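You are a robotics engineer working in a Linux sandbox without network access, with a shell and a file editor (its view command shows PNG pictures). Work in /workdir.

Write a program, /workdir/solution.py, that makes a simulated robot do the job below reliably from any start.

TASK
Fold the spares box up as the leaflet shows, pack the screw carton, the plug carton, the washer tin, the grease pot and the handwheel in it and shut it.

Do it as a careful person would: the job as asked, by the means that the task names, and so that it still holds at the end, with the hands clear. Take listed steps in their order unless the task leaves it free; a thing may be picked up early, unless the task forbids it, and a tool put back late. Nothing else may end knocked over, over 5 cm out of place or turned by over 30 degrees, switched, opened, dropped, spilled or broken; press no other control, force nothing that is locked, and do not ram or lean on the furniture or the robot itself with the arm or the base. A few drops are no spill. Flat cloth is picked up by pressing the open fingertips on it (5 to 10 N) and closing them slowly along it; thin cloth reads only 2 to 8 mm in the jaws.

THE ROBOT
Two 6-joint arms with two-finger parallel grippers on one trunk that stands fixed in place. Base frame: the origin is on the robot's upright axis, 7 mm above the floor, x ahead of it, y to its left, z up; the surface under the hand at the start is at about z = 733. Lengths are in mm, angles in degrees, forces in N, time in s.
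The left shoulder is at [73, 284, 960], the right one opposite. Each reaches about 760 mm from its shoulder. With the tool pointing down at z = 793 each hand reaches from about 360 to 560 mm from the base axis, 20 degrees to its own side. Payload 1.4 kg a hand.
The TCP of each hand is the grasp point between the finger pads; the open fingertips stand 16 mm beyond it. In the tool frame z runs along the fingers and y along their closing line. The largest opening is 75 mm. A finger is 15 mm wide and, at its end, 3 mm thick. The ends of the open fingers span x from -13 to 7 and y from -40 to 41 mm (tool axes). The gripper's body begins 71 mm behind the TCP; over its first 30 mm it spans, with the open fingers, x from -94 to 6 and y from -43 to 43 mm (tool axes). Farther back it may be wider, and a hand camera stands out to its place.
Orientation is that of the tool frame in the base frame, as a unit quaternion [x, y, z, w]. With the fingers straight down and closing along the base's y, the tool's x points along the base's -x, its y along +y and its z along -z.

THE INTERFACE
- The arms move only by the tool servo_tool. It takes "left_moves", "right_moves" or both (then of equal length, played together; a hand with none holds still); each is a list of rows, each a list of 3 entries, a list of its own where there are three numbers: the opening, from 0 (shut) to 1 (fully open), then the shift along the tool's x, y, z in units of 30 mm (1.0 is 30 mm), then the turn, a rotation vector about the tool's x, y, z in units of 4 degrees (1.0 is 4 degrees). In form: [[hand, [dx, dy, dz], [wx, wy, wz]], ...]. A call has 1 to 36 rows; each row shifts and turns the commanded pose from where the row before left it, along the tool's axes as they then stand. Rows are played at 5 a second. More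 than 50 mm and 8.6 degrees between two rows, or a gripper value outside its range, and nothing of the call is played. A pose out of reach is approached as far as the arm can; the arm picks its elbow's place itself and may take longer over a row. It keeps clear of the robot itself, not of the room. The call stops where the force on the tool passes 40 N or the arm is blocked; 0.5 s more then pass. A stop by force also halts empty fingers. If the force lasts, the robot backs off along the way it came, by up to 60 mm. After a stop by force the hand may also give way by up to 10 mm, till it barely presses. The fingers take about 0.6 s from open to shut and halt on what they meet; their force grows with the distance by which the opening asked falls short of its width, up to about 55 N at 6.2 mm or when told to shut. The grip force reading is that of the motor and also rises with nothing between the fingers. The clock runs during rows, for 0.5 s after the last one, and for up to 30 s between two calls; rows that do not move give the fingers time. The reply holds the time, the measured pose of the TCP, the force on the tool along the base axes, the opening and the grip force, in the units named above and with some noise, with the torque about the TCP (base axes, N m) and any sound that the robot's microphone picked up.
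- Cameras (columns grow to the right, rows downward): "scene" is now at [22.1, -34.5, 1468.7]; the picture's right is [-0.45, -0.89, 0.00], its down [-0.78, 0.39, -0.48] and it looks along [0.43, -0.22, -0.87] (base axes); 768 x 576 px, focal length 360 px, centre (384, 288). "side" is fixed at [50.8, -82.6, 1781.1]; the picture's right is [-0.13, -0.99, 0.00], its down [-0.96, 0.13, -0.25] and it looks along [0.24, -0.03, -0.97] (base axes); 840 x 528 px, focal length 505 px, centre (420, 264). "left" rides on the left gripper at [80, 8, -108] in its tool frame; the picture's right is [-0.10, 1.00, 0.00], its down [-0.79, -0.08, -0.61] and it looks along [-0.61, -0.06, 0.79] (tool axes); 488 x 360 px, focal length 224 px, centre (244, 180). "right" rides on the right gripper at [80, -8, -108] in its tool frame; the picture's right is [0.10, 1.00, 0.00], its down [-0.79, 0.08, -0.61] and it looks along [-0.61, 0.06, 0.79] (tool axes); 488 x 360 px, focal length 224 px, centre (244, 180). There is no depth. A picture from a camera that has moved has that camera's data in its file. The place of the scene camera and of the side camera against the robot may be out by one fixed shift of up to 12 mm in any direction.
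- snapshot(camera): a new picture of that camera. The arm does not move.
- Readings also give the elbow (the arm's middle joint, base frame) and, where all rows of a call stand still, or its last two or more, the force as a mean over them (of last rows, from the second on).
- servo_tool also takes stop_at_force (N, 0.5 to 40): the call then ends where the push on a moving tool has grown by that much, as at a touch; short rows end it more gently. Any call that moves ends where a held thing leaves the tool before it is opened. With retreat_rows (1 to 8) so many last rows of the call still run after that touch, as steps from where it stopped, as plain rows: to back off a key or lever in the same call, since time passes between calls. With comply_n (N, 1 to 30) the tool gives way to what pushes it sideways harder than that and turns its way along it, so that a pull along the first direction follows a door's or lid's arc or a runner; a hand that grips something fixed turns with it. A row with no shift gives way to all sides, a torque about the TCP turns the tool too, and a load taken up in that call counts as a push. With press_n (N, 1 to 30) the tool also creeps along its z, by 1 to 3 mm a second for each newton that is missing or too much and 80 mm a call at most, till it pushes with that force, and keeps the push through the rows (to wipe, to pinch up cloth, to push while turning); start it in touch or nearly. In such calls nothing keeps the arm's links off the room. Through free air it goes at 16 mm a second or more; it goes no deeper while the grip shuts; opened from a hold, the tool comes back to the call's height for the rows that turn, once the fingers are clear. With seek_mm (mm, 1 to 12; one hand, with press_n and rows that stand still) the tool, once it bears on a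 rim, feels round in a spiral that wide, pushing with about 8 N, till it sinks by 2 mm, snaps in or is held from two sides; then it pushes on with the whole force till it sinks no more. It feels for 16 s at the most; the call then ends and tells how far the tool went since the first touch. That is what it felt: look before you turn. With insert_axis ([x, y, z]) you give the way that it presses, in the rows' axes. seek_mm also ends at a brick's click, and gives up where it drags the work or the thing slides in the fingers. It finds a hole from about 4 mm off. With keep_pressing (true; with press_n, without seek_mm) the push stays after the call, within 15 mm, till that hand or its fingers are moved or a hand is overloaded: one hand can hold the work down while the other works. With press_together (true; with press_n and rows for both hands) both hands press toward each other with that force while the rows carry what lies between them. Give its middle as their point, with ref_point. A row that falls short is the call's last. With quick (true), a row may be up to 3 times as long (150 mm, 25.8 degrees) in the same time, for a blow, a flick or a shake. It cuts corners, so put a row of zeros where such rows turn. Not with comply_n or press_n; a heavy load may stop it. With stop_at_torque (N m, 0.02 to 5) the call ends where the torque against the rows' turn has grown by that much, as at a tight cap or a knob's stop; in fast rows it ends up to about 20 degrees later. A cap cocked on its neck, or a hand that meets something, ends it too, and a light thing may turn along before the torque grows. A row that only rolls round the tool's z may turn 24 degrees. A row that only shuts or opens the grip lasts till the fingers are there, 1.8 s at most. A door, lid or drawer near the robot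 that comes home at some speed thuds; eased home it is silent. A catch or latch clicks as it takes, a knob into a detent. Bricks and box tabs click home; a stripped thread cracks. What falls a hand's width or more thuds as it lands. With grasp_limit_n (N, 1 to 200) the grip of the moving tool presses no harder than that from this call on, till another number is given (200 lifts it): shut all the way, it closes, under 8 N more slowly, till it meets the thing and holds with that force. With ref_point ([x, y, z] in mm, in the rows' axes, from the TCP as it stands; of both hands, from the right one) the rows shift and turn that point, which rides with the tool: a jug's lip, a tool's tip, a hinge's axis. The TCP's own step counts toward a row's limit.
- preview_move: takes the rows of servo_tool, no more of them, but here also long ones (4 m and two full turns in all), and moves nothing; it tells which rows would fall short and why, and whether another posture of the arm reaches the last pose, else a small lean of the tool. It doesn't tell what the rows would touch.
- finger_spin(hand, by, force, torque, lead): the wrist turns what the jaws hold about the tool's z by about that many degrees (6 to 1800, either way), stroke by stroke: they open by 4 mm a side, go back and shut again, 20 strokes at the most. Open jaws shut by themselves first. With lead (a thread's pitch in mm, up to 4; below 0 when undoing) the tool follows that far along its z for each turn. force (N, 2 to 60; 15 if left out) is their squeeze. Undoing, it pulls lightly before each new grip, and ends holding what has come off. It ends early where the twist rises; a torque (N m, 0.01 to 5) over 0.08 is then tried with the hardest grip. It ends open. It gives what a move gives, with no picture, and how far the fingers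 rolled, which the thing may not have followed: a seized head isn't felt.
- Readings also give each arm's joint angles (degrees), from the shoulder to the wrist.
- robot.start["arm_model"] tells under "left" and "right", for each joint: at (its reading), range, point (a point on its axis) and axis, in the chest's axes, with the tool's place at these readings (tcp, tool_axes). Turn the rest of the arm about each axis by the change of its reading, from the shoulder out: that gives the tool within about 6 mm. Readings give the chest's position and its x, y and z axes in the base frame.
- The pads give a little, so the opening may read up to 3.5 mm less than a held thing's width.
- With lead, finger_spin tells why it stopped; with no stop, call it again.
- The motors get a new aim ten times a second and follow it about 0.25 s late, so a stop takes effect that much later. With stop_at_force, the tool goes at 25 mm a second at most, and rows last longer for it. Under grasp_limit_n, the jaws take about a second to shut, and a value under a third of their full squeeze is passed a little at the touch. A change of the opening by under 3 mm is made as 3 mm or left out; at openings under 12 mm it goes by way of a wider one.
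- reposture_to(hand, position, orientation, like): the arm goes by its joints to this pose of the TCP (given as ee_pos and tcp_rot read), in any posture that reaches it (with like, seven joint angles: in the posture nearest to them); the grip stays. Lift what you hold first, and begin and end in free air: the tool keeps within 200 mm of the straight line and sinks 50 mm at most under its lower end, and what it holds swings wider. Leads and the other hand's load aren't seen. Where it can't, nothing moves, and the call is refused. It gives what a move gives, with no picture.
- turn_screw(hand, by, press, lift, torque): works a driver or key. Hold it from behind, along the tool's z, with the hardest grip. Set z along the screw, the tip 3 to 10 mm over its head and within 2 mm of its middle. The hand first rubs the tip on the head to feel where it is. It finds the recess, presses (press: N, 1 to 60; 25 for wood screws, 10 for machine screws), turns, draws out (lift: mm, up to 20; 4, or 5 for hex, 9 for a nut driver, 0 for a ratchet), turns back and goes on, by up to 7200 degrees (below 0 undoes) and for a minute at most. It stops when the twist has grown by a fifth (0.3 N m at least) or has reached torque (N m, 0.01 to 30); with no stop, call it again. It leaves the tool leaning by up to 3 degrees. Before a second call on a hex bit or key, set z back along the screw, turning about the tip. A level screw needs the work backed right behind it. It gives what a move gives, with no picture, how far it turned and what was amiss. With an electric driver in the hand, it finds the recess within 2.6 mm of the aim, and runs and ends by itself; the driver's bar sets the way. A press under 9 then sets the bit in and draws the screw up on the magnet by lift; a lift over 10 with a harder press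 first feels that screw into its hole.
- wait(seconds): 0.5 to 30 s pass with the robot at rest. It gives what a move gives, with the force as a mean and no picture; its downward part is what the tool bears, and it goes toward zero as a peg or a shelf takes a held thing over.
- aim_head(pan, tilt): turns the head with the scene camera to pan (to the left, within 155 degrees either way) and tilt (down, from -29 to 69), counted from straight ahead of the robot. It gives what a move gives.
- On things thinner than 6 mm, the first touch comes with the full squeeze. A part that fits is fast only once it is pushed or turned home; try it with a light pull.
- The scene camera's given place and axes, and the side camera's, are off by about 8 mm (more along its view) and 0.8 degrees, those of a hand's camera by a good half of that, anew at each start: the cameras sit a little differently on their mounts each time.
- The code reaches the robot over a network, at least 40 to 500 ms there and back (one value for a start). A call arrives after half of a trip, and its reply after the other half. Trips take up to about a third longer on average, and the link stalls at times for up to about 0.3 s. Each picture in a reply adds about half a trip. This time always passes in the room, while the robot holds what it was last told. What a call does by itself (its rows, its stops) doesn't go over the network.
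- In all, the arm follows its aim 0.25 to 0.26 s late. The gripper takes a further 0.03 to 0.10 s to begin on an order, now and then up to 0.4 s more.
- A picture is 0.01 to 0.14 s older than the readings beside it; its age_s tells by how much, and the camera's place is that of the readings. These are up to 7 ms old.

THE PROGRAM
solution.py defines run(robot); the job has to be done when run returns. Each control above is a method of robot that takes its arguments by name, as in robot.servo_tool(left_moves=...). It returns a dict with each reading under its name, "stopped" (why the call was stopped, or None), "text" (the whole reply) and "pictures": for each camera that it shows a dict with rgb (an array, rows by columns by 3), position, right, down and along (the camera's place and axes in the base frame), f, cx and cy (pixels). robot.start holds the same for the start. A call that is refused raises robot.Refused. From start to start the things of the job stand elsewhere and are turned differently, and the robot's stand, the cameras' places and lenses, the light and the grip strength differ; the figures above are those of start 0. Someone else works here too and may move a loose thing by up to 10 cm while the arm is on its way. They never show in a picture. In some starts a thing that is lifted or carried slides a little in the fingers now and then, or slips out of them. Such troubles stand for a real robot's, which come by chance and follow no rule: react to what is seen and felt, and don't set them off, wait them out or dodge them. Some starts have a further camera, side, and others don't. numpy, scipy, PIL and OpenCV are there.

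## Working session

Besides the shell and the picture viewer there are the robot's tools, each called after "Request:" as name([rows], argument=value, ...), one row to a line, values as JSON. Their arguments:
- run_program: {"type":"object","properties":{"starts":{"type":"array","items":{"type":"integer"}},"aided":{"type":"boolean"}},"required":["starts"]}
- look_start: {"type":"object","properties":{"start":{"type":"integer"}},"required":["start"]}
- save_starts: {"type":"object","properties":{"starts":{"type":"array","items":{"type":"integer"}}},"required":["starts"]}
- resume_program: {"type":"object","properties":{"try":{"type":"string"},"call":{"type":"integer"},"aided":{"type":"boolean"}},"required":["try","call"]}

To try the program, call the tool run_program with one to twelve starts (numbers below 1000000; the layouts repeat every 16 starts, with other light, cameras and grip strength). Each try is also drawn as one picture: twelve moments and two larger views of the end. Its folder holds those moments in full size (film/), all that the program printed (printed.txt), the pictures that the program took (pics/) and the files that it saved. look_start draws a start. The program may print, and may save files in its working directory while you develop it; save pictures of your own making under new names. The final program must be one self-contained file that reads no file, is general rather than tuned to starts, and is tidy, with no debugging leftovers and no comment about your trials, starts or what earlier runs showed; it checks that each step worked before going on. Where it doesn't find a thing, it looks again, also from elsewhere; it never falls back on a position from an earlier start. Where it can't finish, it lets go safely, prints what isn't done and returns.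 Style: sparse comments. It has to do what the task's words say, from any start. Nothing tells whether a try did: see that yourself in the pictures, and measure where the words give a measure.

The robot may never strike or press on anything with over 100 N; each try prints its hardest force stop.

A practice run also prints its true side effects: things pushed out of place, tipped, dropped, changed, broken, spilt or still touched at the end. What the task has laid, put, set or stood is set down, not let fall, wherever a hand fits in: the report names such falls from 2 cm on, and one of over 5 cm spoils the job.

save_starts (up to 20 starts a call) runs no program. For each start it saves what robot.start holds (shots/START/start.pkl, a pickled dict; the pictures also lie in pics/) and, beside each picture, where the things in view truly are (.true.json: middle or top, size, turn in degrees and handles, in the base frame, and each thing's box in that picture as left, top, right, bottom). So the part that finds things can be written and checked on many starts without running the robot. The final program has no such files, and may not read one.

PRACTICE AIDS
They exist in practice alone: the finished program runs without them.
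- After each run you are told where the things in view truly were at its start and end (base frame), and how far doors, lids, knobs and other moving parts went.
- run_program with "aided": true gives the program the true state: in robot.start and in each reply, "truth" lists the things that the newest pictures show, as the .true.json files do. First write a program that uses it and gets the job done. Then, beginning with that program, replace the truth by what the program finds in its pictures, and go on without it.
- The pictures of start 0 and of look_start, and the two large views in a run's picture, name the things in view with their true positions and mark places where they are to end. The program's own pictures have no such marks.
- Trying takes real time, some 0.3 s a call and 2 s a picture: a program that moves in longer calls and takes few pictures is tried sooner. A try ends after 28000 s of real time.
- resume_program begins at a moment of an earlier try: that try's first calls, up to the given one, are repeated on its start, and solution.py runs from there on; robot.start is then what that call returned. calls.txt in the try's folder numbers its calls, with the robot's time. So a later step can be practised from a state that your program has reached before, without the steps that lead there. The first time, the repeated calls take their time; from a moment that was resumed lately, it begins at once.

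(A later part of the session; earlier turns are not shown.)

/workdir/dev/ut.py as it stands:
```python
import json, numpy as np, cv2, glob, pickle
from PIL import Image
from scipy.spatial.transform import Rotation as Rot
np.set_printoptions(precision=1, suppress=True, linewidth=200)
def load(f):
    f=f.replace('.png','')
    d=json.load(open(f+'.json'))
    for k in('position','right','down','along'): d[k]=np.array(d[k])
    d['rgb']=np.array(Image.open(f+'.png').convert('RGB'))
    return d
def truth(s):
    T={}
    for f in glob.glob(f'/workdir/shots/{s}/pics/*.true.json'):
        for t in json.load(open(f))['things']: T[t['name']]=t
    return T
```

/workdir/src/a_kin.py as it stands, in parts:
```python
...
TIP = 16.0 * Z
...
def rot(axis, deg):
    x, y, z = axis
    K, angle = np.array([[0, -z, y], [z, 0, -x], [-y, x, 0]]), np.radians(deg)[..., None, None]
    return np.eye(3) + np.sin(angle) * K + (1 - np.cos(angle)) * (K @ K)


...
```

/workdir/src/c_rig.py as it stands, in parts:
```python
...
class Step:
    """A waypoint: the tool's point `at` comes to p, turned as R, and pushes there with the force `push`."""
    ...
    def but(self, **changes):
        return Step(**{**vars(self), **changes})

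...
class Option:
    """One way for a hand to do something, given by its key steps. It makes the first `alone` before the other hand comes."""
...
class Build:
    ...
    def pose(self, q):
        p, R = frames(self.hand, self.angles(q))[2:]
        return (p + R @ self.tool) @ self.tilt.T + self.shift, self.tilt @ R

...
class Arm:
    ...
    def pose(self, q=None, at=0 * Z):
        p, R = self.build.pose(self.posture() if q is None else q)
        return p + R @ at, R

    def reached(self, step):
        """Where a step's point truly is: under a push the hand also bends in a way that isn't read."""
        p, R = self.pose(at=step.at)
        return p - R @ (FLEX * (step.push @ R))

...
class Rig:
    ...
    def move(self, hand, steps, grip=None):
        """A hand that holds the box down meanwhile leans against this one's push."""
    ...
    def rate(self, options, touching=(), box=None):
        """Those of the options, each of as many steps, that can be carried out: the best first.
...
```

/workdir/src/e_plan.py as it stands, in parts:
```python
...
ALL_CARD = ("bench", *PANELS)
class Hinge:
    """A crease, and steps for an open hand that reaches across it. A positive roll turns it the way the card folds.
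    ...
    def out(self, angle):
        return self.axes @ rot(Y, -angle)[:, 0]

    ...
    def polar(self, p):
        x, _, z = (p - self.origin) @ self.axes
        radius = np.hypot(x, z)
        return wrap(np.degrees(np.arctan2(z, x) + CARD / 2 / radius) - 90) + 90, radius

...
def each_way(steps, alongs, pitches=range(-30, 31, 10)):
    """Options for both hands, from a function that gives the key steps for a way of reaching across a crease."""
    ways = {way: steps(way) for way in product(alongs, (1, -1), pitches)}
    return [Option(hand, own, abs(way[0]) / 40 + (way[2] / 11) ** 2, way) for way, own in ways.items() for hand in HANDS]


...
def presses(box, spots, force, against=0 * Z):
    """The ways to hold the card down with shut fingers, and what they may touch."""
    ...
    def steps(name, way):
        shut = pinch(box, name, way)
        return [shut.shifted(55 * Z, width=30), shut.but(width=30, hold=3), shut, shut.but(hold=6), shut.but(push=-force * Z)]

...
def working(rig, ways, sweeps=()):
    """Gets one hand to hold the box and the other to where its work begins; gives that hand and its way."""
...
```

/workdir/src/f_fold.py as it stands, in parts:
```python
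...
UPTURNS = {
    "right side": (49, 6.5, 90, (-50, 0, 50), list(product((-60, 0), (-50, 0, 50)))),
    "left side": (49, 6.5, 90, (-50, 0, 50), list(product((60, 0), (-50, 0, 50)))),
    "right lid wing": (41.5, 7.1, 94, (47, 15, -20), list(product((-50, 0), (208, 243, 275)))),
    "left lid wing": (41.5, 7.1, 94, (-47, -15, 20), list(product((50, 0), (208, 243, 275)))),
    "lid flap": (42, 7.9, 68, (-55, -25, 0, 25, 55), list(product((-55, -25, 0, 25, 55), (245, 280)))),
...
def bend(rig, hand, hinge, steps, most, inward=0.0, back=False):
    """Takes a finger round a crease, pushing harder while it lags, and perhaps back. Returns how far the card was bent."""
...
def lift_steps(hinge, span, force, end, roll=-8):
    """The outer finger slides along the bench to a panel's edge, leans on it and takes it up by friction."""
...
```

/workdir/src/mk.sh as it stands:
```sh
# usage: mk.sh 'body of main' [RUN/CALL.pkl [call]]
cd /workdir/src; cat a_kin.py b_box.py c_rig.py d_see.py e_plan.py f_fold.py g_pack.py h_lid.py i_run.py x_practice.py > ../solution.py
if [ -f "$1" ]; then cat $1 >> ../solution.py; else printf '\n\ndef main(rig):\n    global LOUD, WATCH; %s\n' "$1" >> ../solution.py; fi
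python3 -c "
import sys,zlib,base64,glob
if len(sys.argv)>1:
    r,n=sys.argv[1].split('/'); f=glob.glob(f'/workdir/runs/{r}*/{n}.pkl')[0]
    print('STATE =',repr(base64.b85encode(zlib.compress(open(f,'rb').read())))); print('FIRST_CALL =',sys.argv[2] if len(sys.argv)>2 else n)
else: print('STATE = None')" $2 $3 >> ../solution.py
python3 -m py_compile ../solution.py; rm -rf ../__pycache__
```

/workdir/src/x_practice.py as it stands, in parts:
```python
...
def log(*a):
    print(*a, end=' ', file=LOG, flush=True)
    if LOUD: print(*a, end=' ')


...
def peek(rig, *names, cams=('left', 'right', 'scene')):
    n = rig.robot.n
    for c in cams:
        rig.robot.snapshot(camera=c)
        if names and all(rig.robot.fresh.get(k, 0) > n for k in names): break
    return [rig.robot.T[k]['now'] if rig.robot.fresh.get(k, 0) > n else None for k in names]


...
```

```bash
cd /workdir; cat > dev/lg.sh <<'EOF'
for d in /workdir/runs/$1*; do echo "== ${d##*/}"; sed -E 's/=> \[[^]]*\] -?[0-9]+ /=> /; s/FAILED the finger slipped off the card/F/g; s/^[0-9]+s //; s/ +/ /g' $d/log.txt | tail -n +${2:-2} | cut -c1-${3:-420}; echo; done
EOF
sh dev/lg.sh 093
```

```text
== 093_start0
<rs@50> place -67->-29 340,-40,36 LOST 0 0.036 slid l 96 96 LOST 0 0.041 slid l 95 95 LOST 0 0.046 slid l 95 95 LOST 0 0.057 slid l 97 97 LOST 0 0.059 slid l 97 97 LOST 0 0.06 slid l 97 97 place -56->-30 340,-20,29 slid l 73 73 slid l 68 68 slid l 69 69 slid l 65 65 slid l 65 65 slid l 61 61 place -56->-33 340,-40,25 slid l 51 51 DRIFT left [ 3.1 -0.3 0.5 -0.6 0.5 2.4] slid l 48 48 slid l 45 45 slid l 43 43 slid l 43
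<rs@267> place -47->-26 340,0,31 slid l 45 45 slid l 42 42 slid l 42 42 slid l 43 43 slid l 43 43 slid l 43 43 place -53->-26 320,0,34 slid l 47 47 slid l 45 45 slid l 43 43 slid l 41 41 slid l 41 41 slid l 40 40 plan-44 l (-50, -1, -30) -60,-50 slip 12 [110.6 -5. -35.9] F g 0/-1/-1 => rs0/-1 
<rs@421> plan-37 l (0, -1, -30) -60,0 slip 14 [117.2 -12.8 -35.6] F g 0/-1/-1 => rs0/-1 
<rs@451> plan-41 l (0, -1, -30) -60,0 slip 15 [109.5 -8.4 -30.9] F g 1/0/0 => rs1/0 
<rs@481> place -45->-28 360,0,33 slid l 29 29 slid l 24 24 slid l 23 23 slid l 22 22 slid l 22 22 slid l 22 22 plan-31 l (0, -1, -30) -60,0 peak23,3N g 8/7/7 peak50,0N g 25/23/24 peak149,7N g 83/83/84 peak152,9N g 85/85/86 peak156,10N g 86/86/86 peak159,12N g 86/86/87 g 86/85/86 => rs86/86 rfe-11/0 rbe-11/-1 #1 
<ls@688> place -47->-29 360,-20,34 slid l 6 6 plan-26 r (50, 1, -20) 60,-50 slip 12 [ 92.6 -21.7 -79. ] F g 0/-1/-1 => ls0/-1 rfe-11/0 rbe-11/-1 
<ls@730> plan-27 r (50, 1, -20) 60,-50 slip 13 [ 65.4 -14.5 -49.8] F g 0/-2/-2 => ls0/-2 rfe-11/-0 rbe-11/-1 
<ls@760> plan-28 r (50, 1, -20) 60,-50 slip 6 [ 99.9 -21.4 -71.4] F g 0/-1/-1 => ls0/-1 rfe-11/-0 rbe-11/-2 
<ls@789> plan-30 r (50, 1, -20) 60,-50 slip 11 [102.6 -20.7 -89.8] F g 0/-3/-2 => ls0/-2 rfe-11/-0 rbe-11/-2 
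<ls@819> plan-34 r (50, 1, -20) 60,-50 [835 STOP stopped in row 2 (right hand): the arm was blocked; the commanded pose] [] FAILED the arms were stopped: stopped in row 2 (right hand): the arm was blocked; the commanded pose is now the measured one DRIFT right [ 0.8 1.4 0.9 -0.2 0.1 0.6] DRIFT left [ 1.1 2.2 -2.7 2. 0.9 0.7] g 0/-2/-1 => ls0/-1 rfe-11/-0 rbe-11/-2 
<ls@851> plan-33 r (50, 1, -20) 60,-50 slip 18 [ 93.6 -24.2 -99.2] F g 2/-2/-1 => ls2/-1 rfe-11/-0 rbe-11/-2 <err@882> ERR Failed('the left side could not be folded: the finger slipped off the card') ['job:1995', 'fold:1643'] 

== 093_start12
<rs@49> plan-30 l (0, -1, -20) -60,0 peak29,1N g 9/6/7 peak47,-1N g 25/22/23 peak148,9N g 85/85/86 peak152,8N g 90/89/90 g 90/89/90 => rs90/90 rfe-32/0 rbe-32/1 #1 
<ls@148> plan-32 r (50, 1, -20) 60,-50 peak29,2N g 7/-1/-1 peak48,-2N g 24/22/22 peak146,12N g 86/91/91 g 86/79/80 => ls86/80 lfe-17/0 lbe-17/-0 rbe-32/1 
<ls@229> place -46->-41 380,20,54 slid l 3 3 plan-47 r (50, 1, 0) 60,-50 peak148,5N g 87/88/88 g 87/88/88 => ls87/88 lfe-17/0 lbe-17/-0 rbe-32/1 #2 g -17/-17/-17 
<lfe@294> plan-20 r (-5, 1, 0) 55,55 peak158,1N g 80/80/80 => lfe80/80 lbe-17/1 rbe-32/1 #3 g -32/-34/-32 
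<rfe@344> place -150->-31 340,40,33 DRIFT left [-0.7 -2.4 3.3 -0.9 0.2 -0.8] slid l 1 1 plan-31 l (-5, -1, -20) -55,-165 peak162,0N g 78/80/80 => lbe-17/1 rfe78/80 rbe-32/0 #4 g -17/-16/-16 
<lbe@407> place -150->-45 420,20,43 slid l 2 2 plan-42 r (-5, 1, -10) 55,116 peak159,-0N g 86/84/84 => lbe86/84 rbe-32/0 #5 g -32/-33/-32 
<rbe@470> place -150->-36 340,0,32 slid l 4 4 plan-30 l (-5, -1, -30) -55,-55 peak160,1N g 82/80/80 => rbe82/80 #6 
<wt@522> plan-28 r (20, 1, 0) -0,50 DRIFT right [ 0.1 -2.3 3. -0.7 0.7 0.9] peak98,2N peak67,-1N g 52/57/57,29/15/15,2/6/6 => fw52/57 wt29/15 iw2/6 ls83/89 rs83/91 #7 
<iw@574> plan-18 r (20, 1, 0) 25,50 plan-4 l (0, -1, -10) plan-4 l (0, 1, 10) plan-19 r (20, 1, 0) 25,50 [616 STOP stopped in row 2 (right hand): the held thing left the tool; the comma] 13.7 14.6 15.7 [624 click, click] 16.0 DRIFT right [ 0.4 0.2 -0.8 -0.1 0.5 0.4] DRIFT left [ 0.8 2.2 -1.2 1.4 1.4 0.4] g 90/90/90,79/85/85,100/6/6 => wt79/85 iw100/6 lfe90/81 rfe90/80 
<iw@640> plan-19 r (20, 1, 0) 25,50 plan-4 l (0, -1, -10) plan-5 l (0, 1, 10) plan-19 r (20, 1, 0) 25,50 14.3 15.1 16.2 16.5 g 90/89/89,80/101/101,99/15/15 => wt80/101 iw99/15 lfe90/81 rfe90/80 
<iw@695> plan-20 r (20, 1, 0) 25,50 plan-4 l (0, -1, -10) plan-5 l (0, 1, 0) plan-20 r (20, 1, 0) 25,50 15.1 15.7 16.5 17.1 g 90/90/90,81/95/95,98/15/15 => wt81/95 iw98/15 lfe90/81 rfe90/80 
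<iw@747> plan-20 r (20, 1, 0) 25,50 plan-4 l (0, -1, -10) plan-5 l (0, 1, 0) plan-20 r (20, 1, 0) 25,50 14.8 15.4 16.2 16.5 g 90/89/89,82/103/103,97/16/16 => wt82/103 iw97/16 lfe90/81 rfe90/80 
<iw@801> plan-20 r (20, 1, 0) 25,50 plan-4 l (0, -1, -10) plan-5 l (0, 1, 0) plan-20 r (20, 1, 0) 25,50 14.6 15.4 16.2 16.8 g 90/90/90,82/95/95,97/14/14 => wt82/95 iw97/14 lfe90/81 rfe90/80 
<iw@853> plan-20 r (20, 1, 0) 25,50 plan-4 l (0, -1, -10) plan-5 l (0, 1, 0) plan-19 r (20, 1, 0) 25,50 14.8 15.4 16.2 17.1 g 90/89/89,83/105/105,96/8/8 => wt83/105 iw96/8 lfe90/81 rfe90/80 <err@908> ERR Failed('the inner wall could not be folded: it springs back') ['job:1995', 'fold:1643'] 

== 093_start5
<rs@50> plan-23 l (0, -1, -20) -60,0 peak24,1N g 6/4/4 peak46,-1N g 22/21/22 peak149,8N g 84/83/84 peak155,7N g 90/89/89 g 90/89/90 => rs90/90 rfe-29/-0 rbe-29/-0 #1 
<ls@145> plan-37 r (50, -1, 30) 60,-50 peak23,4N g -0/0/-2 slip 37 [ 38.6 11.3 -97.3] F g 31/29/30 => ls31/30 rfe-29/-0 rbe-29/-0 
<ls@198> plan-40 r (50, -1, 20) 60,-50 peak148,8N g 82/80/80 peak158,11N g 88/91/92 g 88/90/90 => ls88/90 lfe-21/-0 lbe-21/-0 rfe-29/0 rbe-29/-0 #2 g -21/-22/-22 
<lfe@277> place -53->-23 360,180,59 slid l 5 5 plan-22 r (-5, 1, -10) 55,55 peak160,1N g 78/79/79 => lfe78/79 lbe-21/0 rfe-29/0 rbe-29/1 #3 g -29/-29/-30 
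<rfe@339> plan-36 l (-5, -1, -20) -55,-165 peak167,0N g 84/85/85 => lbe-21/0 rfe84/85 rbe-29/1 #4 g -21/-19/-20 
<lbe@389> place -150->-64 380,120,79 slid l 9 9 plan-63 r (-5, 1, 0) 55,-165 peak161,-0N g 83/82/82 => lbe83/82 rbe-29/1 #5 g -29/-30/-29 
<rbe@451> place -56->-39 380,180,56 slid l 3 3 plan-39 l (-5, -1, -30) -55,-55 peak159,-1N g 80/79/79 => rbe80/79 #6 
<wt@499> place -51->-34 320,200,46 slid l 1 1 plan-36 r (-20, 1, 30) 25,-0 peak98,-1N slip 35 [19.7 4. 3.6] F g 51/51/52,5/3/3,1/0/1 => wt5/3 ls82/89 rs87/90 
<wt@563> plan-28 l (20, 1, 0) -55,-0 ['row 18 (row 18: the arm would meet the other arm; short by 5.0 mm and 1.0 degrees)'] FAILED the arms were stopped: out of reach DRIFT right [-0.9 0.7 -0.9 0.2 0.5 -0.8] g 51/48/49,5/12/12,1/-0/-0 => wt5/12 ls82/89 #7 
<iw@576> plan-37 r (-20, 1, 30) 55,50 plan-4 l (0, -1, -10) plan-7 l (0, 1, 0) plan-38 r (-20, 1, 30) 55,50 16.8 16.8 17.5 18.8 g 90/90/90,79/83/83,100/6/6 => wt79/83 iw100/6 lfe90/79 rfe90/84 
<iw@647> plan-38 l (20, 1, 0) -55,50 plan-4 l (0, -1, -10) plan-8 l (0, 1, 0) plan-37 l (20, 1, 0) -55,50 [683 click, click] 16.0 16.5 17.0 17.5 ['row 4 (row 4: the arm would meet the other arm; short by 4.0 mm and 1.0 degrees)'] FAILED the arms were stopped: out of reach ['row 1 (row 1: the arm would meet the other arm; short by 20.0 mm and 2.0 degrees)'] DRIFT right [ 2.4 0.5 -0.5 0.7 2.2 1.5] g 90/90/90,81/84/84,9
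<iw@702> plan-24 l (20, 1, 10) 55,50 plan-4 l (0, -1, -10) plan-6 l (0, 1, 0) plan-25 l (20, 1, 10) 55,50 ['row 21 (row 21: the arm would meet the other arm; short by 42.0 mm and 5.0 degrees)'] FAILED the arms were stopped: out of reach DRIFT right [-6. 0.2 -4.8 5.7 1.7 -2.8] g 90/90/90,81/84/84,98/5/5 => iw98/5 lfe90/78 rfe90/84 
<iw@728> plan-30 l (-20, 1, 0) 25,50 plan-5 l (0, -1, -10) plan-8 l (0, 1, 0) plan-29 l (20, 1, 10) 55,50 ['row 20 (row 20: the arm would meet the other arm; short by 5.0 mm and 1.0 degrees)'] FAILED the arms were stopped: out of reach DRIFT right [-0.5 0.7 -1.3 0.8 0.7 -0.8] g 90/90/90,81/84/84,98/5/5 => iw98/5 lfe90/78 rfe90/83 
<iw@754> plan-30 l (-20, 1, 0) 25,50 plan-4 l (0, -1, -10) plan-8 l (0, 1, 0) plan-30 l (-20, 1, 0) 25,50 ['row 2 (row 2: the arm would meet the other arm; short by 4.0 mm and 0.0 degrees)'] FAILED the arms were stopped: out of reach DRIFT right [ 0.1 -0.5 -0.2 0.3 0.3 -0.7] g 90/90/90,81/84/84,98/5/5 => iw98/5 lfe90/78 rfe90/83 
<iw@785> plan-28 l (-20, 1, 0) 25,50 plan-5 l (0, -1, -10) plan-7 l (0, 1, 0) plan-28 l (-20, 1, 0) 25,50 ['row 2 (row 2: the arm would meet the other arm; short by 7.0 mm and 0.0 degrees)'] FAILED the arms were stopped: out of reach DRIFT right [ 0.1 -0.3 -1.3 1. 0.7 -0.8] g 90/90/90,81/84/84,98/5/5 => iw98/5 lf0/4 lfe90/78 rfe90/83 <err@816> ERR Failed('the inner wall could not be folded: the arms were stopped: out
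```

```bash
cd /workdir/runs/093_start0; sed -n 50,75p calls.txt | cut -c1-260; ls pics | head -40 | tr '\n' ' '; cat /workdir/dev/mont.py
```

```text
50 105.4 s snapshot
51 108.5 s wait
52 108.7 s snapshot
53 125.2 s servo_tool
54 126.4 s wait
55 126.6 s snapshot
56 127.9 s wait
57 128.0 s snapshot
58 136.4 s servo_tool
59 139.1 s servo_tool
60 142.4 s servo_tool
61 143.6 s wait
62 143.8 s snapshot
63 152.8 s servo_tool
64 154.0 s wait
65 154.1 s snapshot
66 155.4 s wait
67 155.6 s snapshot
68 163.7 s servo_tool
69 166.0 s servo_tool
70 169.3 s servo_tool
71 170.5 s wait
72 170.7 s snapshot
73 180.1 s servo_tool
74 181.3 s wait
75 181.5 s snapshot
000_left.json 000_left.png 000_right.json 000_right.png 000_scene.json 000_scene.png 000_side.json 000_side.png 003_scene.json 003_scene.png 008_scene.json 008_scene.png 010_scene.json 010_scene.png 014_left.json 014_left.png 018_left.json 018_left.png 022_left.json 022_left.png 026_left.json 026_left.png 031_left.json 031_left.png 035_left.json 035_left.png 040_right.json 040_right.png 044_right.json 044_right.png 048_right.json 048_right.png 052_right.json 052_right.png 056_right.json 056_right.png 060_right.json 060_right.png 063_scene.json 063_scene.png import sys, numpy as np
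from PIL import Image, ImageDraw
# usage: mont.py out cols scale [rot] files...
out=sys.argv[1]; cols=int(sys.argv[2]); sc=float(sys.argv[3]); fs=sys.argv[4:]
rot=False; crop=None
if fs[0]=='rot': rot=True; fs=fs[1:]
if fs[0].startswith('crop'): crop=tuple(map(int,fs[0][4:].split(','))); fs=fs[1:]
ims=[]
for f in fs:
    im=Image.open(f).convert('RGB')
    if crop: im=im.crop(crop)
    if rot: im=im.rotate(180)
    im=im.resize((int(im.width*sc),int(im.height*sc)),Image.LANCZOS)
    ImageDraw.Draw(im).text((3,3),f.split('/')[-1],fill=(255,255,0))
    ims.append(im)
w=max(i.width for i in ims);h=max(i.height for i in ims)
M=Image.new('RGB',(w*cols,h*((len(ims)+cols-1)//cols)))
for k,i in enumerate(ims): M.paste(i,(w*(k%cols),h*(k//cols)))
M.save(out)
```

View /workdir/runs/093_start0/film.png

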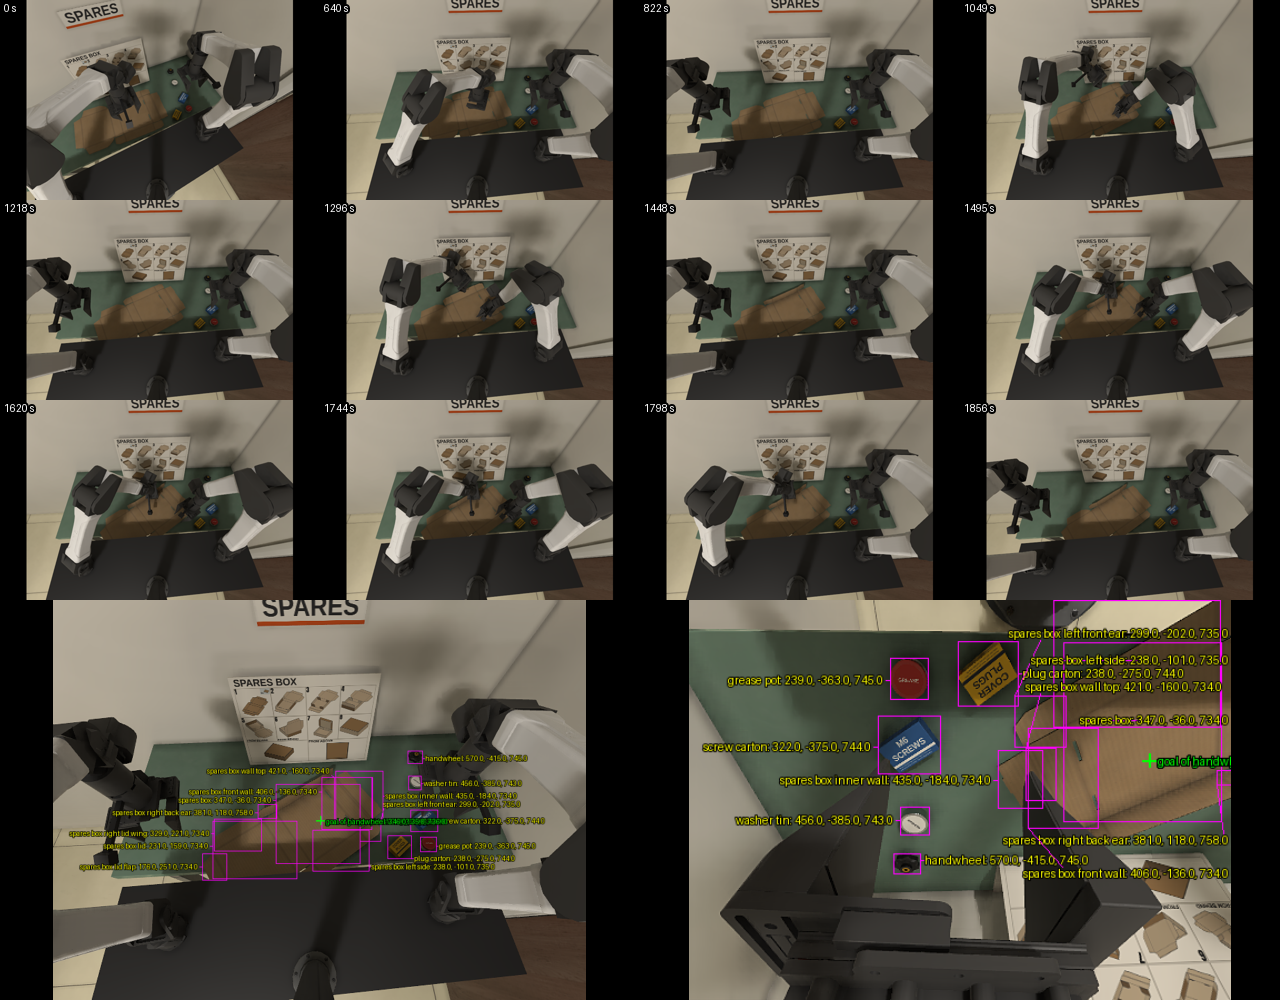

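```bash
cd /workdir; ls runs | sed 's/_start/:/' | tr '\n' ' '; cd dev; python3 - <<'EOF'
import P,pickle,numpy as np
np.set_printoptions(precision=1,suppress=True,linewidth=200)
for f in ('091_start0/50','093_start0/50','093_start0/421','093_start0/851','093_start5/50','093_start5/576','093_start12/49','093_start12/574'):
    a,s,e=pickle.load(open(f'/workdir/runs/{f}.pkl','rb')); st=e['tracker']['state']; sp=np.sqrt(np.diag(e['tracker']['spread']))
    print(f,st[:4])
    for h,o in (('left',26),('right',50)): print('  ',h[0],st[o:o+4],st[o+4:o+10],st[o+16:o+24],np.median(e['mounts'][h],0))
print(sp[26:50])
EOF
```

```text
002:0 003:0 004:0 004:12 005:0 006:0 007:0 008:12 009:0 010:12 011:12 012:12 013:12 014:0 015:0 016:0 017:0 018:12 019:12 020:0 021:12 022:12 023:12 024:12 025:12 026:12 027:12 028:12 029:12 029:19 029:2 029:26 029:5 030:0 030:12 031:12 032:12 033:12 034:12 035:12 036:12 037:12 038:12 039:12 040:12 041:12 042:12 043:12 044:12 045:12 046:12 047:12 048:12 049:12 050:12 051:12 052:12 053:12 054:12 055:12 056:12 057:12 058:12 059:12 060:12 061:12 062:12 063:12 064:12 065:12 066:12 067:12 068:12 069:12 070:12 071:12 072:12 073:12 074:12 075:12 076:12 077:12 078:12 079:12 080:12 081:12 082:12 083:12 084:12 085:12 086:12 087:12 088:12 089:12 090:12 091:0 091:12 091:5 092:0 093:0 093:12 093:5 091_start0/50 [366.1 -35.8 736.9  -4.1]
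   l [-0.2  0.   0.   0.2] [ 0.1 -1.  -0.6  0.3  0.6  2. ] [-3.1  3.2  1.2 -0.1 -0.5 -0.  -0.2  0. ] [-2.7  2.2  3.1]
   r [-0.   0.   0.  -0.2] [ 0.  -0.7 -0.6  1.7 -1.3  1.5] [ 5.4 -0.2 -1.1  0.  -0.6 -0.1 -0.1 -0.6] [-7.8  1.8  6.2]
093_start0/50 [366.4 -35.3 736.5  -4.2]
   l [-0.2  0.   0.  -0. ] [-0.1 -1.1 -0.5  0.2  0.6  1.8] [-3.4  2.3  1.3 -0.  -0.3 -0.1 -0.5  0.1] [-2.6  2.2  3.1]
   r [ 0. -0.  0.  0.] [-0.  -0.6 -0.6  1.6 -1.4  1.6] [ 5.1 -0.2 -0.5  0.1 -0.6  0.1  0.  -0.6] [-7.8  1.8  6.1]
093_start0/421 [353.2  20.4 735.9  21.6]
   l [-0.1  0.1  0.  -0.1] [-0.1 -1.4 -0.5  0.3  0.6  1.8] [-2.8  1.9 -0.2  0.  -0.2 -0.3 -0.4  0.4] [-2.6  2.2  3.1]
   r [-0.  -0.   0.   0.1] [-0.1 -0.5 -0.   1.  -1.5  1.5] [ 6.2 -0.2  0.3 -0.  -0.6  0.3 -0.2 -1.2] [-7.8  1.8  6.2]
093_start0/851 [348.1 -32.6 735.5  31.1]
   l [-0.2  0.1  0.  -0.2] [-0.  -1.5 -0.3  0.1  0.5  1.9] [-2.3  2.4 -0.1  0.2 -0.3 -0.7 -0.4  0.2] [-2.6  2.2  3.1]
   r [-0.   0.1  0.   0.3] [ 0.  -0.7  0.2  0.8 -1.3  1.6] [ 6.7 -0.3  0.2  0.1 -0.5  0.4 -0.2 -1.7] [-7.8  1.8  6.2]
093_start5/50 [345.  208.1 747.   80. ]
   l [-0.  -0.3 -0.  -0.1] [ 0.1 -0.6 -0.4  4.7  0.8  0.9] [10.8  5.8 -6.2 -0.1 -0.8  0.1  0.2  0.3] [-0.8  0.4  4.8]
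   r [-0.2  0.1 -0.  -0. ] [-0.2 -0.4 -0.9  4.4 -0.9 -0.4] [14.  -0.1  1.2  0.3  0.4  0.6  0.1 -0.1] [-0.5  1.1 -1.8]
093_start5/576 [321.4 199.6 747.9  47. ]
   l [ 0.1 -0.4 -0.  -0.1] [-0.  -0.6 -0.4  4.6  0.7  0.9] [11.2  5.5 -6.1 -0.  -0.8  0.1 -0.  -0.3] [-0.8  0.4  4.8]
   r [-0.2  0.   0.   0.1] [-0.2 -0.6 -0.6  4.6 -0.9 -0.3] [15.2  0.8 -0.2  0.3  0.1  0.7 -0.1 -0.3] [-0.5  1.1 -1.9]
093_start12/49 [355.2  28.6 739.7  44.3]
   l [ 0.2 -0.3 -0.1 -0.2] [-0.2 -0.1  0.2 -6.   1.1  7.5] [-6.4 -2.9  3.3  0.3 -0.8  0.6  0.  -0.5] [ 4.3  2.5 -7. ]
   r [-0.1 -0.   0.1 -0.1] [-0.3 -1.1 -0.4 -3.   0.2 -0.1] [-0.8 -1.9 -2.5  0.1 -0.4 -0.1 -0.7 -0.5] [-3.8 -2.4 12.7]
093_start12/574 [340.6  -2.2 740.4  31.9]
   l [ 0.2 -0.2 -0.1 -0. ] [-0.1 -0.4  0.4 -5.7  1.   7.6] [-6.  -2.6  1.3  0.2 -1.1  0.5  0.3 -1.5] [ 4.3  2.4 -7.2]
   r [-0.  -0.1  0.1  0.2] [-0.2 -1.3 -0.2 -3.1  0.2  0. ] [-0.5 -2.  -1.6  0.1 -0.3  0.3 -0.8 -0.6] [-3.7 -2.4 12.7]
[0.1 0.1 0.4 0.3 0.3 0.4 0.3 0.3 0.2 0.5 0.1 0.1 0.2 0.3 0.2 0.3 5.2 3.4 3.7 0.2 0.2 0.6 1.  1.1]
```

```bash
cd /workdir/src; cat > /tmp/m.py <<'EOF'

def trial(rig, name, hand, way, steps, fine=True):
    hinge = Hinge(rig.box, name, way); arm = rig.arms[hand]
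    rig.move(hand, steps[:2])
    for k, s in enumerate(steps[2:]):
        rig.move(hand, [s]); off = (arm.reached(s) - s.p) @ hinge.axes; f = arm.force @ hinge.axes
        dR = Rot.from_matrix(arm.pose()[1] @ s.R.T).as_rotvec(degrees=True) @ hinge.axes
        a = peek(rig, name, cams=(hand,))[0] if fine else 0
        print(k, round(hinge.polar(s.p)[0]), a, 'off', off, 'push', s.push @ hinge.axes, 'F', f, 'dR', dR)
        if off[0] < -15: break
    rig.move(hand, [s.but(push=0 * Z), steps[0]]); print('rest', peek(rig, name))

def main(rig):
    name = 'left side'; span, force, goal, alongs, spots = UPTURNS[name]
    def key_steps(way):
        hinge = Hinge(rig.box, name, way); lift = lift_steps(hinge, span, force, 25)
        return [*lift[:4], lift[-1]]
    with working(rig, lambda box: ([each_way(key_steps, [50], [-20])], presses(box, spots, 19, 1.4 * force * Hinge(box, name).out(0)))) as (hand, way):
        print(hand, way)
        trial(rig, name, hand, way, lift_steps(Hinge(rig.box, name, way), span, force, 18))
        way = (way[0], way[1], 0)
        trial(rig, name, hand, way, lift_steps(Hinge(rig.box, name, way), span, force, 18))
EOF
sh mk.sh /tmp/m.py 093_start0/730
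```

```text
(no output)
```

Request:
resume_program(try="093_start0", call=730, aided=true)

```text
start 0: the program ran to its end; ended at 1598 s after 43 calls; force stops 0; side effects: none; picture: runs/094_start0/film.png
truly, at the start (base frame, mm): spares box middle [368.0, -37.0, 734.0], turned -4.0 degrees; screw carton middle [322.0, -375.0, 744.0], turned 122.0 degrees; spares box inside top [368.0, -36.0, 736.0], turned -4.0 degrees; plug carton middle [238.0, -275.0, 744.0], turned -54.0 degrees; washer tin middle [456.0, -385.0, 743.0], turned 40.0 degrees; grease pot middle [239.0, -363.0, 745.0], turned 86.0 degrees; handwheel middle [570.0, -415.0, 745.0], turned -75.0 degrees; spares box left side middle [242.0, -28.0, 734.0], turned to 0.0 degrees (shut 90.0, open 0.0); spares box left back ear middle [251.0, 88.0, 734.0], turned to 0.0 degrees (shut 90.0, open 0.0); spares box left front ear middle [233.0, -145.0, 734.0], turned to -0.0 degrees (shut 90.0, open 0.0); spares box back wall middle [377.0, 79.0, 734.0], turned to -0.0 degrees (shut 90.0, open 0.0); spares box front wall middle [359.0, -153.0, 734.0], turned to -0.0 degrees (shut 90.0, open 0.0); spares box inner wall middle [355.0, -208.0, 734.0], turned to 0.0 degrees (shut 90.0, open 0.0); spares box wall top middle [357.0, -181.0, 734.0], turned to -0.0 degrees (shut 90.0, open 0.0); spares box left lid wing middle [269.0, 201.0, 734.0], turned to 0.0 degrees (shut 90.0, open 0.0); spares box right side middle [494.0, -47.0, 734.0], turned to 0.0 degrees (shut 90.0, open 0.0)
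truly, at the end (base frame, mm): spares box middle [357.0, -24.0, 734.0], turned 33.0 degrees; screw carton middle [322.0, -375.0, 744.0], turned 122.0 degrees; spares box inside top [356.0, -22.0, 736.0], turned 33.0 degrees; plug carton middle [238.0, -275.0, 744.0], turned -54.0 degrees; washer tin middle [456.0, -385.0, 743.0], turned 40.0 degrees; grease pot middle [239.0, -363.0, 745.0], turned 86.0 degrees; handwheel middle [570.0, -415.0, 745.0], turned -75.0 degrees; spares box right side middle [444.0, 32.0, 759.0], turned to 85.3 degrees (shut 90.0, open 0.0); spares box right front ear middle [512.0, -64.0, 758.0], turned to -10.7 degrees (shut 90.0, open 0.0); spares box front wall middle [420.0, -122.0, 734.0], turned to 0.0 degrees (shut 90.0, open 0.0); spares box right back ear middle [386.0, 132.0, 758.0], turned to -10.7 degrees (shut 90.0, open 0.0); spares box back wall middle [294.0, 74.0, 734.0], turned to -0.0 degrees (shut 90.0, open 0.0); spares box wall top middle [435.0, -145.0, 734.0], turned to -0.0 degrees (shut 90.0, open 0.0); spares box inner wall middle [449.0, -168.0, 734.0], turned to -0.0 degrees (shut 90.0, open 0.0); spares box left side middle [251.0, -92.0, 734.0], turned to 0.1 degrees (shut 90.0, open 0.0); spares box left front ear middle [314.0, -191.0, 734.0], turned to 0.1 degrees (shut 90.0, open 0.0)
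truly, parts that move: spares box left side turns from 90 (shut) to 0 (open) degrees: 0 at the start, 0 to 13.8 on the way, 0.1 at the end; spares box left back ear turns from 90 (shut) to 0 (open) degrees: 0 at the start, 0 to 0.1 on the way, 0.1 at the end; spares box left front ear turns from 90 (shut) to 0 (open) degrees: -0 at the start, -0 to 0.1 on the way, 0.1 at the end; spares box back wall turns from 90 (shut) to 0 (open) degrees: -0 at the start, -0.2 to -0 on the way, -0 at the end; spares box front wall turns from 90 (shut) to 0 (open) degrees: -0 at the start, -0 to 0.1 on the way, 0 at the end; spares box inner wall turns from 90 (shut) to 0 (open) degrees: 0 at the start, 0 to 0 on the way, -0 at the end; spares box wall top turns from 90 (shut) to 0 (open) degrees: -0 at the start, -0 to -0 on the way, -0 at the end; spares box left lid wing turns from 90 (shut) to 0 (open) degrees: 0 at the start, 0 to 0 on the way, 0 at the end
right (50, 1, -20)
0 0 0.0 off [2.2 1.6 1.8] push [ 0.  0. -5.] F [ 0.4  1.3 10.4] dR [ 0.1 -0.5  0.3]
1 0 -0.0 off [0.9 6.7 1.3] push [-15.6  -0.   -3. ] F [18.7  0.5  6.7] dR [ 0.8  1.4 -0.7]
2 4 0.3 off [ 0.9  6.7 -2.2] push [-15.8  -0.    0.9] F [14.4  2.1 -1. ] dR [ 0.9  1.3 -0.6]
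3 9 6.0 off [ 1.   6.9 -1. ] push [-16.2  -0.    1.7] F [15.8  1.5 -1.5] dR [ 1.   1.3 -0.7]
4 13 8.7 off [ 1.2  7.3 -2.6] push [-16.7   0.    2.4] F [17.  -0.5 -4. ] dR [ 0.8  1.2 -0.8]
5 18 12.4 off [ 1.6  6.9 -3.5] push [-16.9   0.    1.3] F [16.4  1.4 -2.4] dR [ 0.8  1.  -0.9]
rest [0.0]
0 0 0.0 off [2.4 1.7 1.5] push [ 0.  0. -5.] F [ 1.   2.3 11.3] dR [ 0.1 -0.5 -0.2]
1 0 -0.0 off [-1.   5.7  1.6] push [-15.6  -0.   -3. ] F [18.6  1.3  6.4] dR [ 0.8  1.3 -0.8]
2 4 0.5 off [-1.1  5.6 -1.3] push [-15.8  -0.    0.9] F [15.2  1.2 -3. ] dR [ 0.7  1.4 -0.8]
3 9 5.2 off [-0.8  6.5 -1.2] push [-16.2  -0.    1.7] F [17.   1.3 -2.3] dR [ 1.   1.4 -0.9]
4 13 9.9 off [-0.8  6.  -1.2] push [-16.7   0.    2.4] F [16.7  1.4 -3.7] dR [ 1.   1.5 -0.7]
5 18 13.8 off [-0.4  6.  -2.2] push [-16.9   0.    1.3] F [18.1 -0.2 -2.7] dR [ 1.1  1.7 -0.8]
rest [0.1]
```

```bash
cd /workdir/src; cat > /tmp/m.py <<'EOF'

def trial(rig, name, hand, way, steps, inward):
    hinge = Hinge(rig.box, name, way); arm = rig.arms[hand]
    rig.move(hand, steps[:4]); mv = rig.move
    def move(h, ss, *a):
        mv(h, ss, *a)
        if len(ss) == 1:
            s = ss[0]; al = hinge.polar(arm.reached(s))[0]; A = hinge.axes @ rot(Y, -al)
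            print(round(hinge.polar(s.p)[0]), round(al, 1), 'off', (arm.reached(s) - s.p) @ A, 'push', s.push @ A, 'F', arm.force @ A)
    rig.move = move
    try: bend(rig, hand, hinge, steps[4:], 7.8, inward, back=True)
    except Failed as e: print(e)
    rig.move = mv
    here = Step(*arm.pose(at=TIP), 55)
    rig.move(hand, [here, steps[0]]); print('rest', peek(rig, name))

def main(rig):
    name = 'left side'; span, force, goal, alongs, spots = UPTURNS[name]
    def key_steps(way):
        hinge = Hinge(rig.box, name, way); lift = lift_steps(hinge, span, force, 25)
        return [*lift[:4], lift[-1]]
    with working(rig, lambda box: ([each_way(key_steps, [50], [-20])], presses(box, spots, 19, 1.4 * force * Hinge(box, name).out(0)))) as (hand, way):
        trial(rig, name, hand, way, lift_steps(Hinge(rig.box, name, way), span, force, 25), 0)
        way = (way[0], way[1], 0)
        trial(rig, name, hand, way, lift_steps(Hinge(rig.box, name, way), span, force, 25), 0)
EOF
sh mk.sh /tmp/m.py 093_start0/730
```

```text
(no output)
```

Request:
resume_program(try="093_start0", call=730, aided=true)

```text
start 0: the program ran to its end; ended at 1601 s after 31 calls; force stops 0; side effects: none; picture: runs/095_start0/film.png
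truly, at the start (base frame, mm): spares box middle [368.0, -37.0, 734.0], turned -4.0 degrees; screw carton middle [322.0, -375.0, 744.0], turned 122.0 degrees; spares box inside top [368.0, -36.0, 736.0], turned -4.0 degrees; plug carton middle [238.0, -275.0, 744.0], turned -54.0 degrees; washer tin middle [456.0, -385.0, 743.0], turned 40.0 degrees; grease pot middle [239.0, -363.0, 745.0], turned 86.0 degrees; handwheel middle [570.0, -415.0, 745.0], turned -75.0 degrees; spares box left side middle [242.0, -28.0, 734.0], turned to 0.0 degrees (shut 90.0, open 0.0); spares box left back ear middle [251.0, 88.0, 734.0], turned to 0.0 degrees (shut 90.0, open 0.0); spares box left front ear middle [233.0, -145.0, 734.0], turned to -0.0 degrees (shut 90.0, open 0.0); spares box back wall middle [377.0, 79.0, 734.0], turned to -0.0 degrees (shut 90.0, open 0.0); spares box front wall middle [359.0, -153.0, 734.0], turned to -0.0 degrees (shut 90.0, open 0.0); spares box inner wall middle [355.0, -208.0, 734.0], turned to 0.0 degrees (shut 90.0, open 0.0); spares box wall top middle [357.0, -181.0, 734.0], turned to -0.0 degrees (shut 90.0, open 0.0); spares box left lid wing middle [269.0, 201.0, 734.0], turned to 0.0 degrees (shut 90.0, open 0.0); spares box right side middle [494.0, -47.0, 734.0], turned to 0.0 degrees (shut 90.0, open 0.0)
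truly, at the end (base frame, mm): spares box middle [355.0, -25.0, 734.0], turned 32.0 degrees; screw carton middle [322.0, -375.0, 744.0], turned 122.0 degrees; spares box inside top [354.0, -23.0, 736.0], turned 32.0 degrees; plug carton middle [238.0, -275.0, 744.0], turned -54.0 degrees; washer tin middle [456.0, -385.0, 743.0], turned 40.0 degrees; grease pot middle [239.0, -363.0, 745.0], turned 86.0 degrees; handwheel middle [570.0, -415.0, 745.0], turned -75.0 degrees; spares box right side middle [443.0, 31.0, 759.0], turned to 85.3 degrees (shut 90.0, open 0.0); spares box right front ear middle [510.0, -65.0, 758.0], turned to -10.7 degrees (shut 90.0, open 0.0); spares box front wall middle [417.0, -123.0, 734.0], turned to 0.1 degrees (shut 90.0, open 0.0); spares box right back ear middle [386.0, 131.0, 758.0], turned to -10.7 degrees (shut 90.0, open 0.0); spares box back wall middle [293.0, 74.0, 734.0], turned to -0.0 degrees (shut 90.0, open 0.0); spares box wall top middle [432.0, -147.0, 734.0], turned to -0.0 degrees (shut 90.0, open 0.0); spares box inner wall middle [447.0, -170.0, 734.0], turned to -0.0 degrees (shut 90.0, open 0.0); spares box left side middle [249.0, -92.0, 736.0], turned to 4.7 degrees (shut 90.0, open 0.0); spares box left front ear middle [311.0, -191.0, 736.0], turned to 0.0 degrees (shut 90.0, open 0.0)
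truly, parts that move: spares box left side turns from 90 (shut) to 0 (open) degrees: 0 at the start, 0 to 21.7 on the way, 4.7 at the end; spares box left back ear turns from 90 (shut) to 0 (open) degrees: 0 at the start, 0 to 0.1 on the way, 0.1 at the end; spares box left front ear turns from 90 (shut) to 0 (open) degrees: -0 at the start, -0 to 0.1 on the way, 0 at the end; spares box back wall turns from 90 (shut) to 0 (open) degrees: -0 at the start, -0 to -0 on the way, -0 at the end; spares box front wall turns from 90 (shut) to 0 (open) degrees: -0 at the start, -0 to 0.1 on the way, 0.1 at the end; spares box inner wall turns from 90 (shut) to 0 (open) degrees: 0 at the start, 0 to 0 on the way, -0 at the end; spares box wall top turns from 90 (shut) to 0 (open) degrees: -0 at the start, -0 to -0 on the way, -0 at the end; spares box left lid wing turns from 90 (shut) to 0 (open) degrees: 0 at the start, 0 to 0 on the way, 0 at the end
5 1.9 off [ 0.5  7.6 -2.7] push [-15.8   0.    1.5] F [15.9  1.8 -3.3]
10 6.9 off [ 0.8  7.9 -2.7] push [-16.   -0.8   4.5] F [15.2  5.4 -5.3]
15 12.7 off [ 0.9  7.9 -2. ] push [-16.   -1.6   7.2] F [16.6  2.9 -7.1]
20 139.7 off [132.1  22.8  40.3] push [15.1 -2.3  9.6] F [ 1.7  0.5 -0.6]
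the finger slipped off the card
rest [0.0]
5 2.6 off [ 0.8  5.9 -2.1] push [-15.8   0.    1.7] F [15.4  0.3 -1.4]
10 8.3 off [ 1.   6.1 -1.5] push [-15.9  -0.6   4.7] F [16.6  0.7 -4.8]
15 13.0 off [ 1.1  6.2 -1.7] push [-16.   -1.2   6.8] F [15.3  1.6 -6. ]
20 16.7 off [ 1.2  6.2 -2.8] push [-16.3  -1.8   6.9] F [14.8  1.8 -5.3]
25 21.9 off [ 1.3  6.  -2.7] push [-15.9  -2.4   7.7] F [17.   2.7 -8.4]
25 23.0 off [ 1.2  6.  -1.7] push [-15.9  -3.    8.7] F [16.8  3.7 -7.9]
rest [4.7]
```

```bash
cd /workdir/src; cat > /tmp/m.py <<'EOF'

def trial(rig, name, hand, way, roll):
    hinge = Hinge(rig.box, name, way); arm = rig.arms[hand]
    steps = lift_steps(hinge, 49, 6.5, 13, roll)
    if not rig.rate([Option(hand, steps)], ALL_CARD): return print(way, roll, 'no')
    rig.move(hand, steps); a = peek(rig, name, cams=(hand,))[0]; s = steps[-1]; A = hinge.axes @ rot(Y, -a); last = arm.force @ A; first = last
    for lean in np.arange(14, 0, -1.5):
        t = s.but(push=6 * hinge.out(103) - lean * hinge.out(13)); rig.move(hand, [t])
        if np.linalg.norm(((arm.reached(t) - t.p) @ A)[::2]) > 7: break
        last = arm.force @ A; al = hinge.polar(arm.reached(t))[0]
    print(way, roll, 'angle', a, first, 'slip at', lean, last, round(al, 1), peek(rig, name, cams=(hand,))[0])
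    here = Step(*arm.pose(at=TIP), 55)
    rig.move(hand, [here, steps[0]])

def main(rig):
    name = 'left side'; span, force, goal, alongs, spots = UPTURNS[name]
    def key_steps(way):
        hinge = Hinge(rig.box, name, way); lift = lift_steps(hinge, span, force, 25)
        return [*lift[:4], lift[-1]]
    with working(rig, lambda box: ([each_way(key_steps, [50], [-20])], presses(box, spots, 19, 1.4 * force * Hinge(box, name).out(0)))) as (hand, way):
        for roll, pitch in ((-8,0),(-8,-20),(0,0),(0,-20),(6,0),(6,-20),(-20,-20),(-8,-10),(0,10),(-8,10)):
            trial(rig, name, hand, (way[0], way[1], pitch), roll)
EOF
sh mk.sh /tmp/m.py 093_start0/730
```

```text
(no output)
```

Request:
resume_program(try="093_start0", call=730, aided=true)

```text
start 0: the program ran to its end; ended at 1636 s after 57 calls; force stops 0; side effects: spares is still touched; picture: runs/096_start0/film.png
truly, at the start (base frame, mm): spares box middle [368.0, -37.0, 734.0], turned -4.0 degrees; screw carton middle [322.0, -375.0, 744.0], turned 122.0 degrees; spares box inside top [368.0, -36.0, 736.0], turned -4.0 degrees; plug carton middle [238.0, -275.0, 744.0], turned -54.0 degrees; washer tin middle [456.0, -385.0, 743.0], turned 40.0 degrees; grease pot middle [239.0, -363.0, 745.0], turned 86.0 degrees; handwheel middle [570.0, -415.0, 745.0], turned -75.0 degrees; spares box left side middle [242.0, -28.0, 734.0], turned to 0.0 degrees (shut 90.0, open 0.0); spares box left back ear middle [251.0, 88.0, 734.0], turned to 0.0 degrees (shut 90.0, open 0.0); spares box left front ear middle [233.0, -145.0, 734.0], turned to -0.0 degrees (shut 90.0, open 0.0); spares box back wall middle [377.0, 79.0, 734.0], turned to -0.0 degrees (shut 90.0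, open 0.0); spares box front wall middle [359.0, -153.0, 734.0], turned to -0.0 degrees (shut 90.0, open 0.0); spares box inner wall middle [355.0, -208.0, 734.0], turned to 0.0 degrees (shut 90.0, open 0.0); spares box wall top middle [357.0, -181.0, 734.0], turned to -0.0 degrees (shut 90.0, open 0.0); spares box left lid wing middle [269.0, 201.0, 734.0], turned to 0.0 degrees (shut 90.0, open 0.0); spares box right side middle [494.0, -47.0, 734.0], turned to 0.0 degrees (shut 90.0, open 0.0)
truly, at the end (base frame, mm): spares box middle [359.0, -24.0, 734.0], turned 33.0 degrees; screw carton middle [322.0, -375.0, 744.0], turned 122.0 degrees; spares box inside top [358.0, -22.0, 736.0], turned 33.0 degrees; plug carton middle [238.0, -275.0, 744.0], turned -54.0 degrees; washer tin middle [456.0, -385.0, 743.0], turned 40.0 degrees; grease pot middle [239.0, -363.0, 745.0], turned 86.0 degrees; handwheel middle [570.0, -415.0, 745.0], turned -75.0 degrees; spares box right side middle [446.0, 32.0, 759.0], turned to 85.3 degrees (shut 90.0, open 0.0); spares box front wall middle [421.0, -122.0, 734.0], turned to 0.1 degrees (shut 90.0, open 0.0); spares box right front ear middle [513.0, -64.0, 758.0], turned to -10.7 degrees (shut 90.0, open 0.0); spares box wall top middle [436.0, -145.0, 734.0], turned to -0.0 degrees (shut 90.0, open 0.0); spares box inner wall middle [451.0, -168.0, 734.0], turned to -0.0 degrees (shut 90.0, open 0.0); spares box left front ear middle [316.0, -190.0, 735.0], turned to 0.1 degrees (shut 90.0, open 0.0); spares box left side middle [252.0, -91.0, 734.0], turned to 0.2 degrees (shut 90.0, open 0.0); spares box right back ear middle [388.0, 132.0, 758.0], turned to -10.7 degrees (shut 90.0, open 0.0); spares box back wall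 middle [296.0, 74.0, 734.0], turned to 0.0 degrees (shut 90.0, open 0.0)
truly, parts that move: spares box left side turns from 90 (shut) to 0 (open) degrees: 0 at the start, 0 to 13.8 on the way, 0.2 at the end; spares box left back ear turns from 90 (shut) to 0 (open) degrees: 0 at the start, 0 to 0 on the way, 0 at the end; spares box left front ear turns from 90 (shut) to 0 (open) degrees: -0 at the start, -0 to 0.1 on the way, 0.1 at the end; spares box back wall turns from 90 (shut) to 0 (open) degrees: -0 at the start, -0 to -0 on the way, 0 at the end; spares box front wall turns from 90 (shut) to 0 (open) degrees: -0 at the start, -0 to 0.1 on the way, 0.1 at the end; spares box inner wall turns from 90 (shut) to 0 (open) degrees: 0 at the start, 0 to 0 on the way, -0 at the end; spares box wall top turns from 90 (shut) to 0 (open) degrees: -0 at the start, -0 to -0 on the way, -0 at the end; spares box left lid wing turns from 90 (shut) to 0 (open) degrees: 0 at the start, 0 to 0 on the way, 0 at the end
(50, 1, 0) -8 angle 8.3 [15.9  1.6 -4.5] slip at 6.5 [ 7.9  1.3 -5.2] 15.8 0.2
(50, 1, -20) -8 angle 8.6 [16.   1.3 -4.3] slip at 3.5 [ 2.7  0.5 -1.6] 14.2 0.8
(50, 1, 0) 0 angle 7.4 [16.   1.3 -4. ] slip at 5.0 [ 5.8  1.6 -4.5] 15.0 0.6
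(50, 1, -20) 0 angle 8.4 [15.3  1.3 -4.8] slip at 6.5 [ 8.9  2.2 -3.7] 14.6 0.5
ERR UnboundLocalError("cannot access local variable 'al' where it is not associated with a value") ['trial:2017']
```

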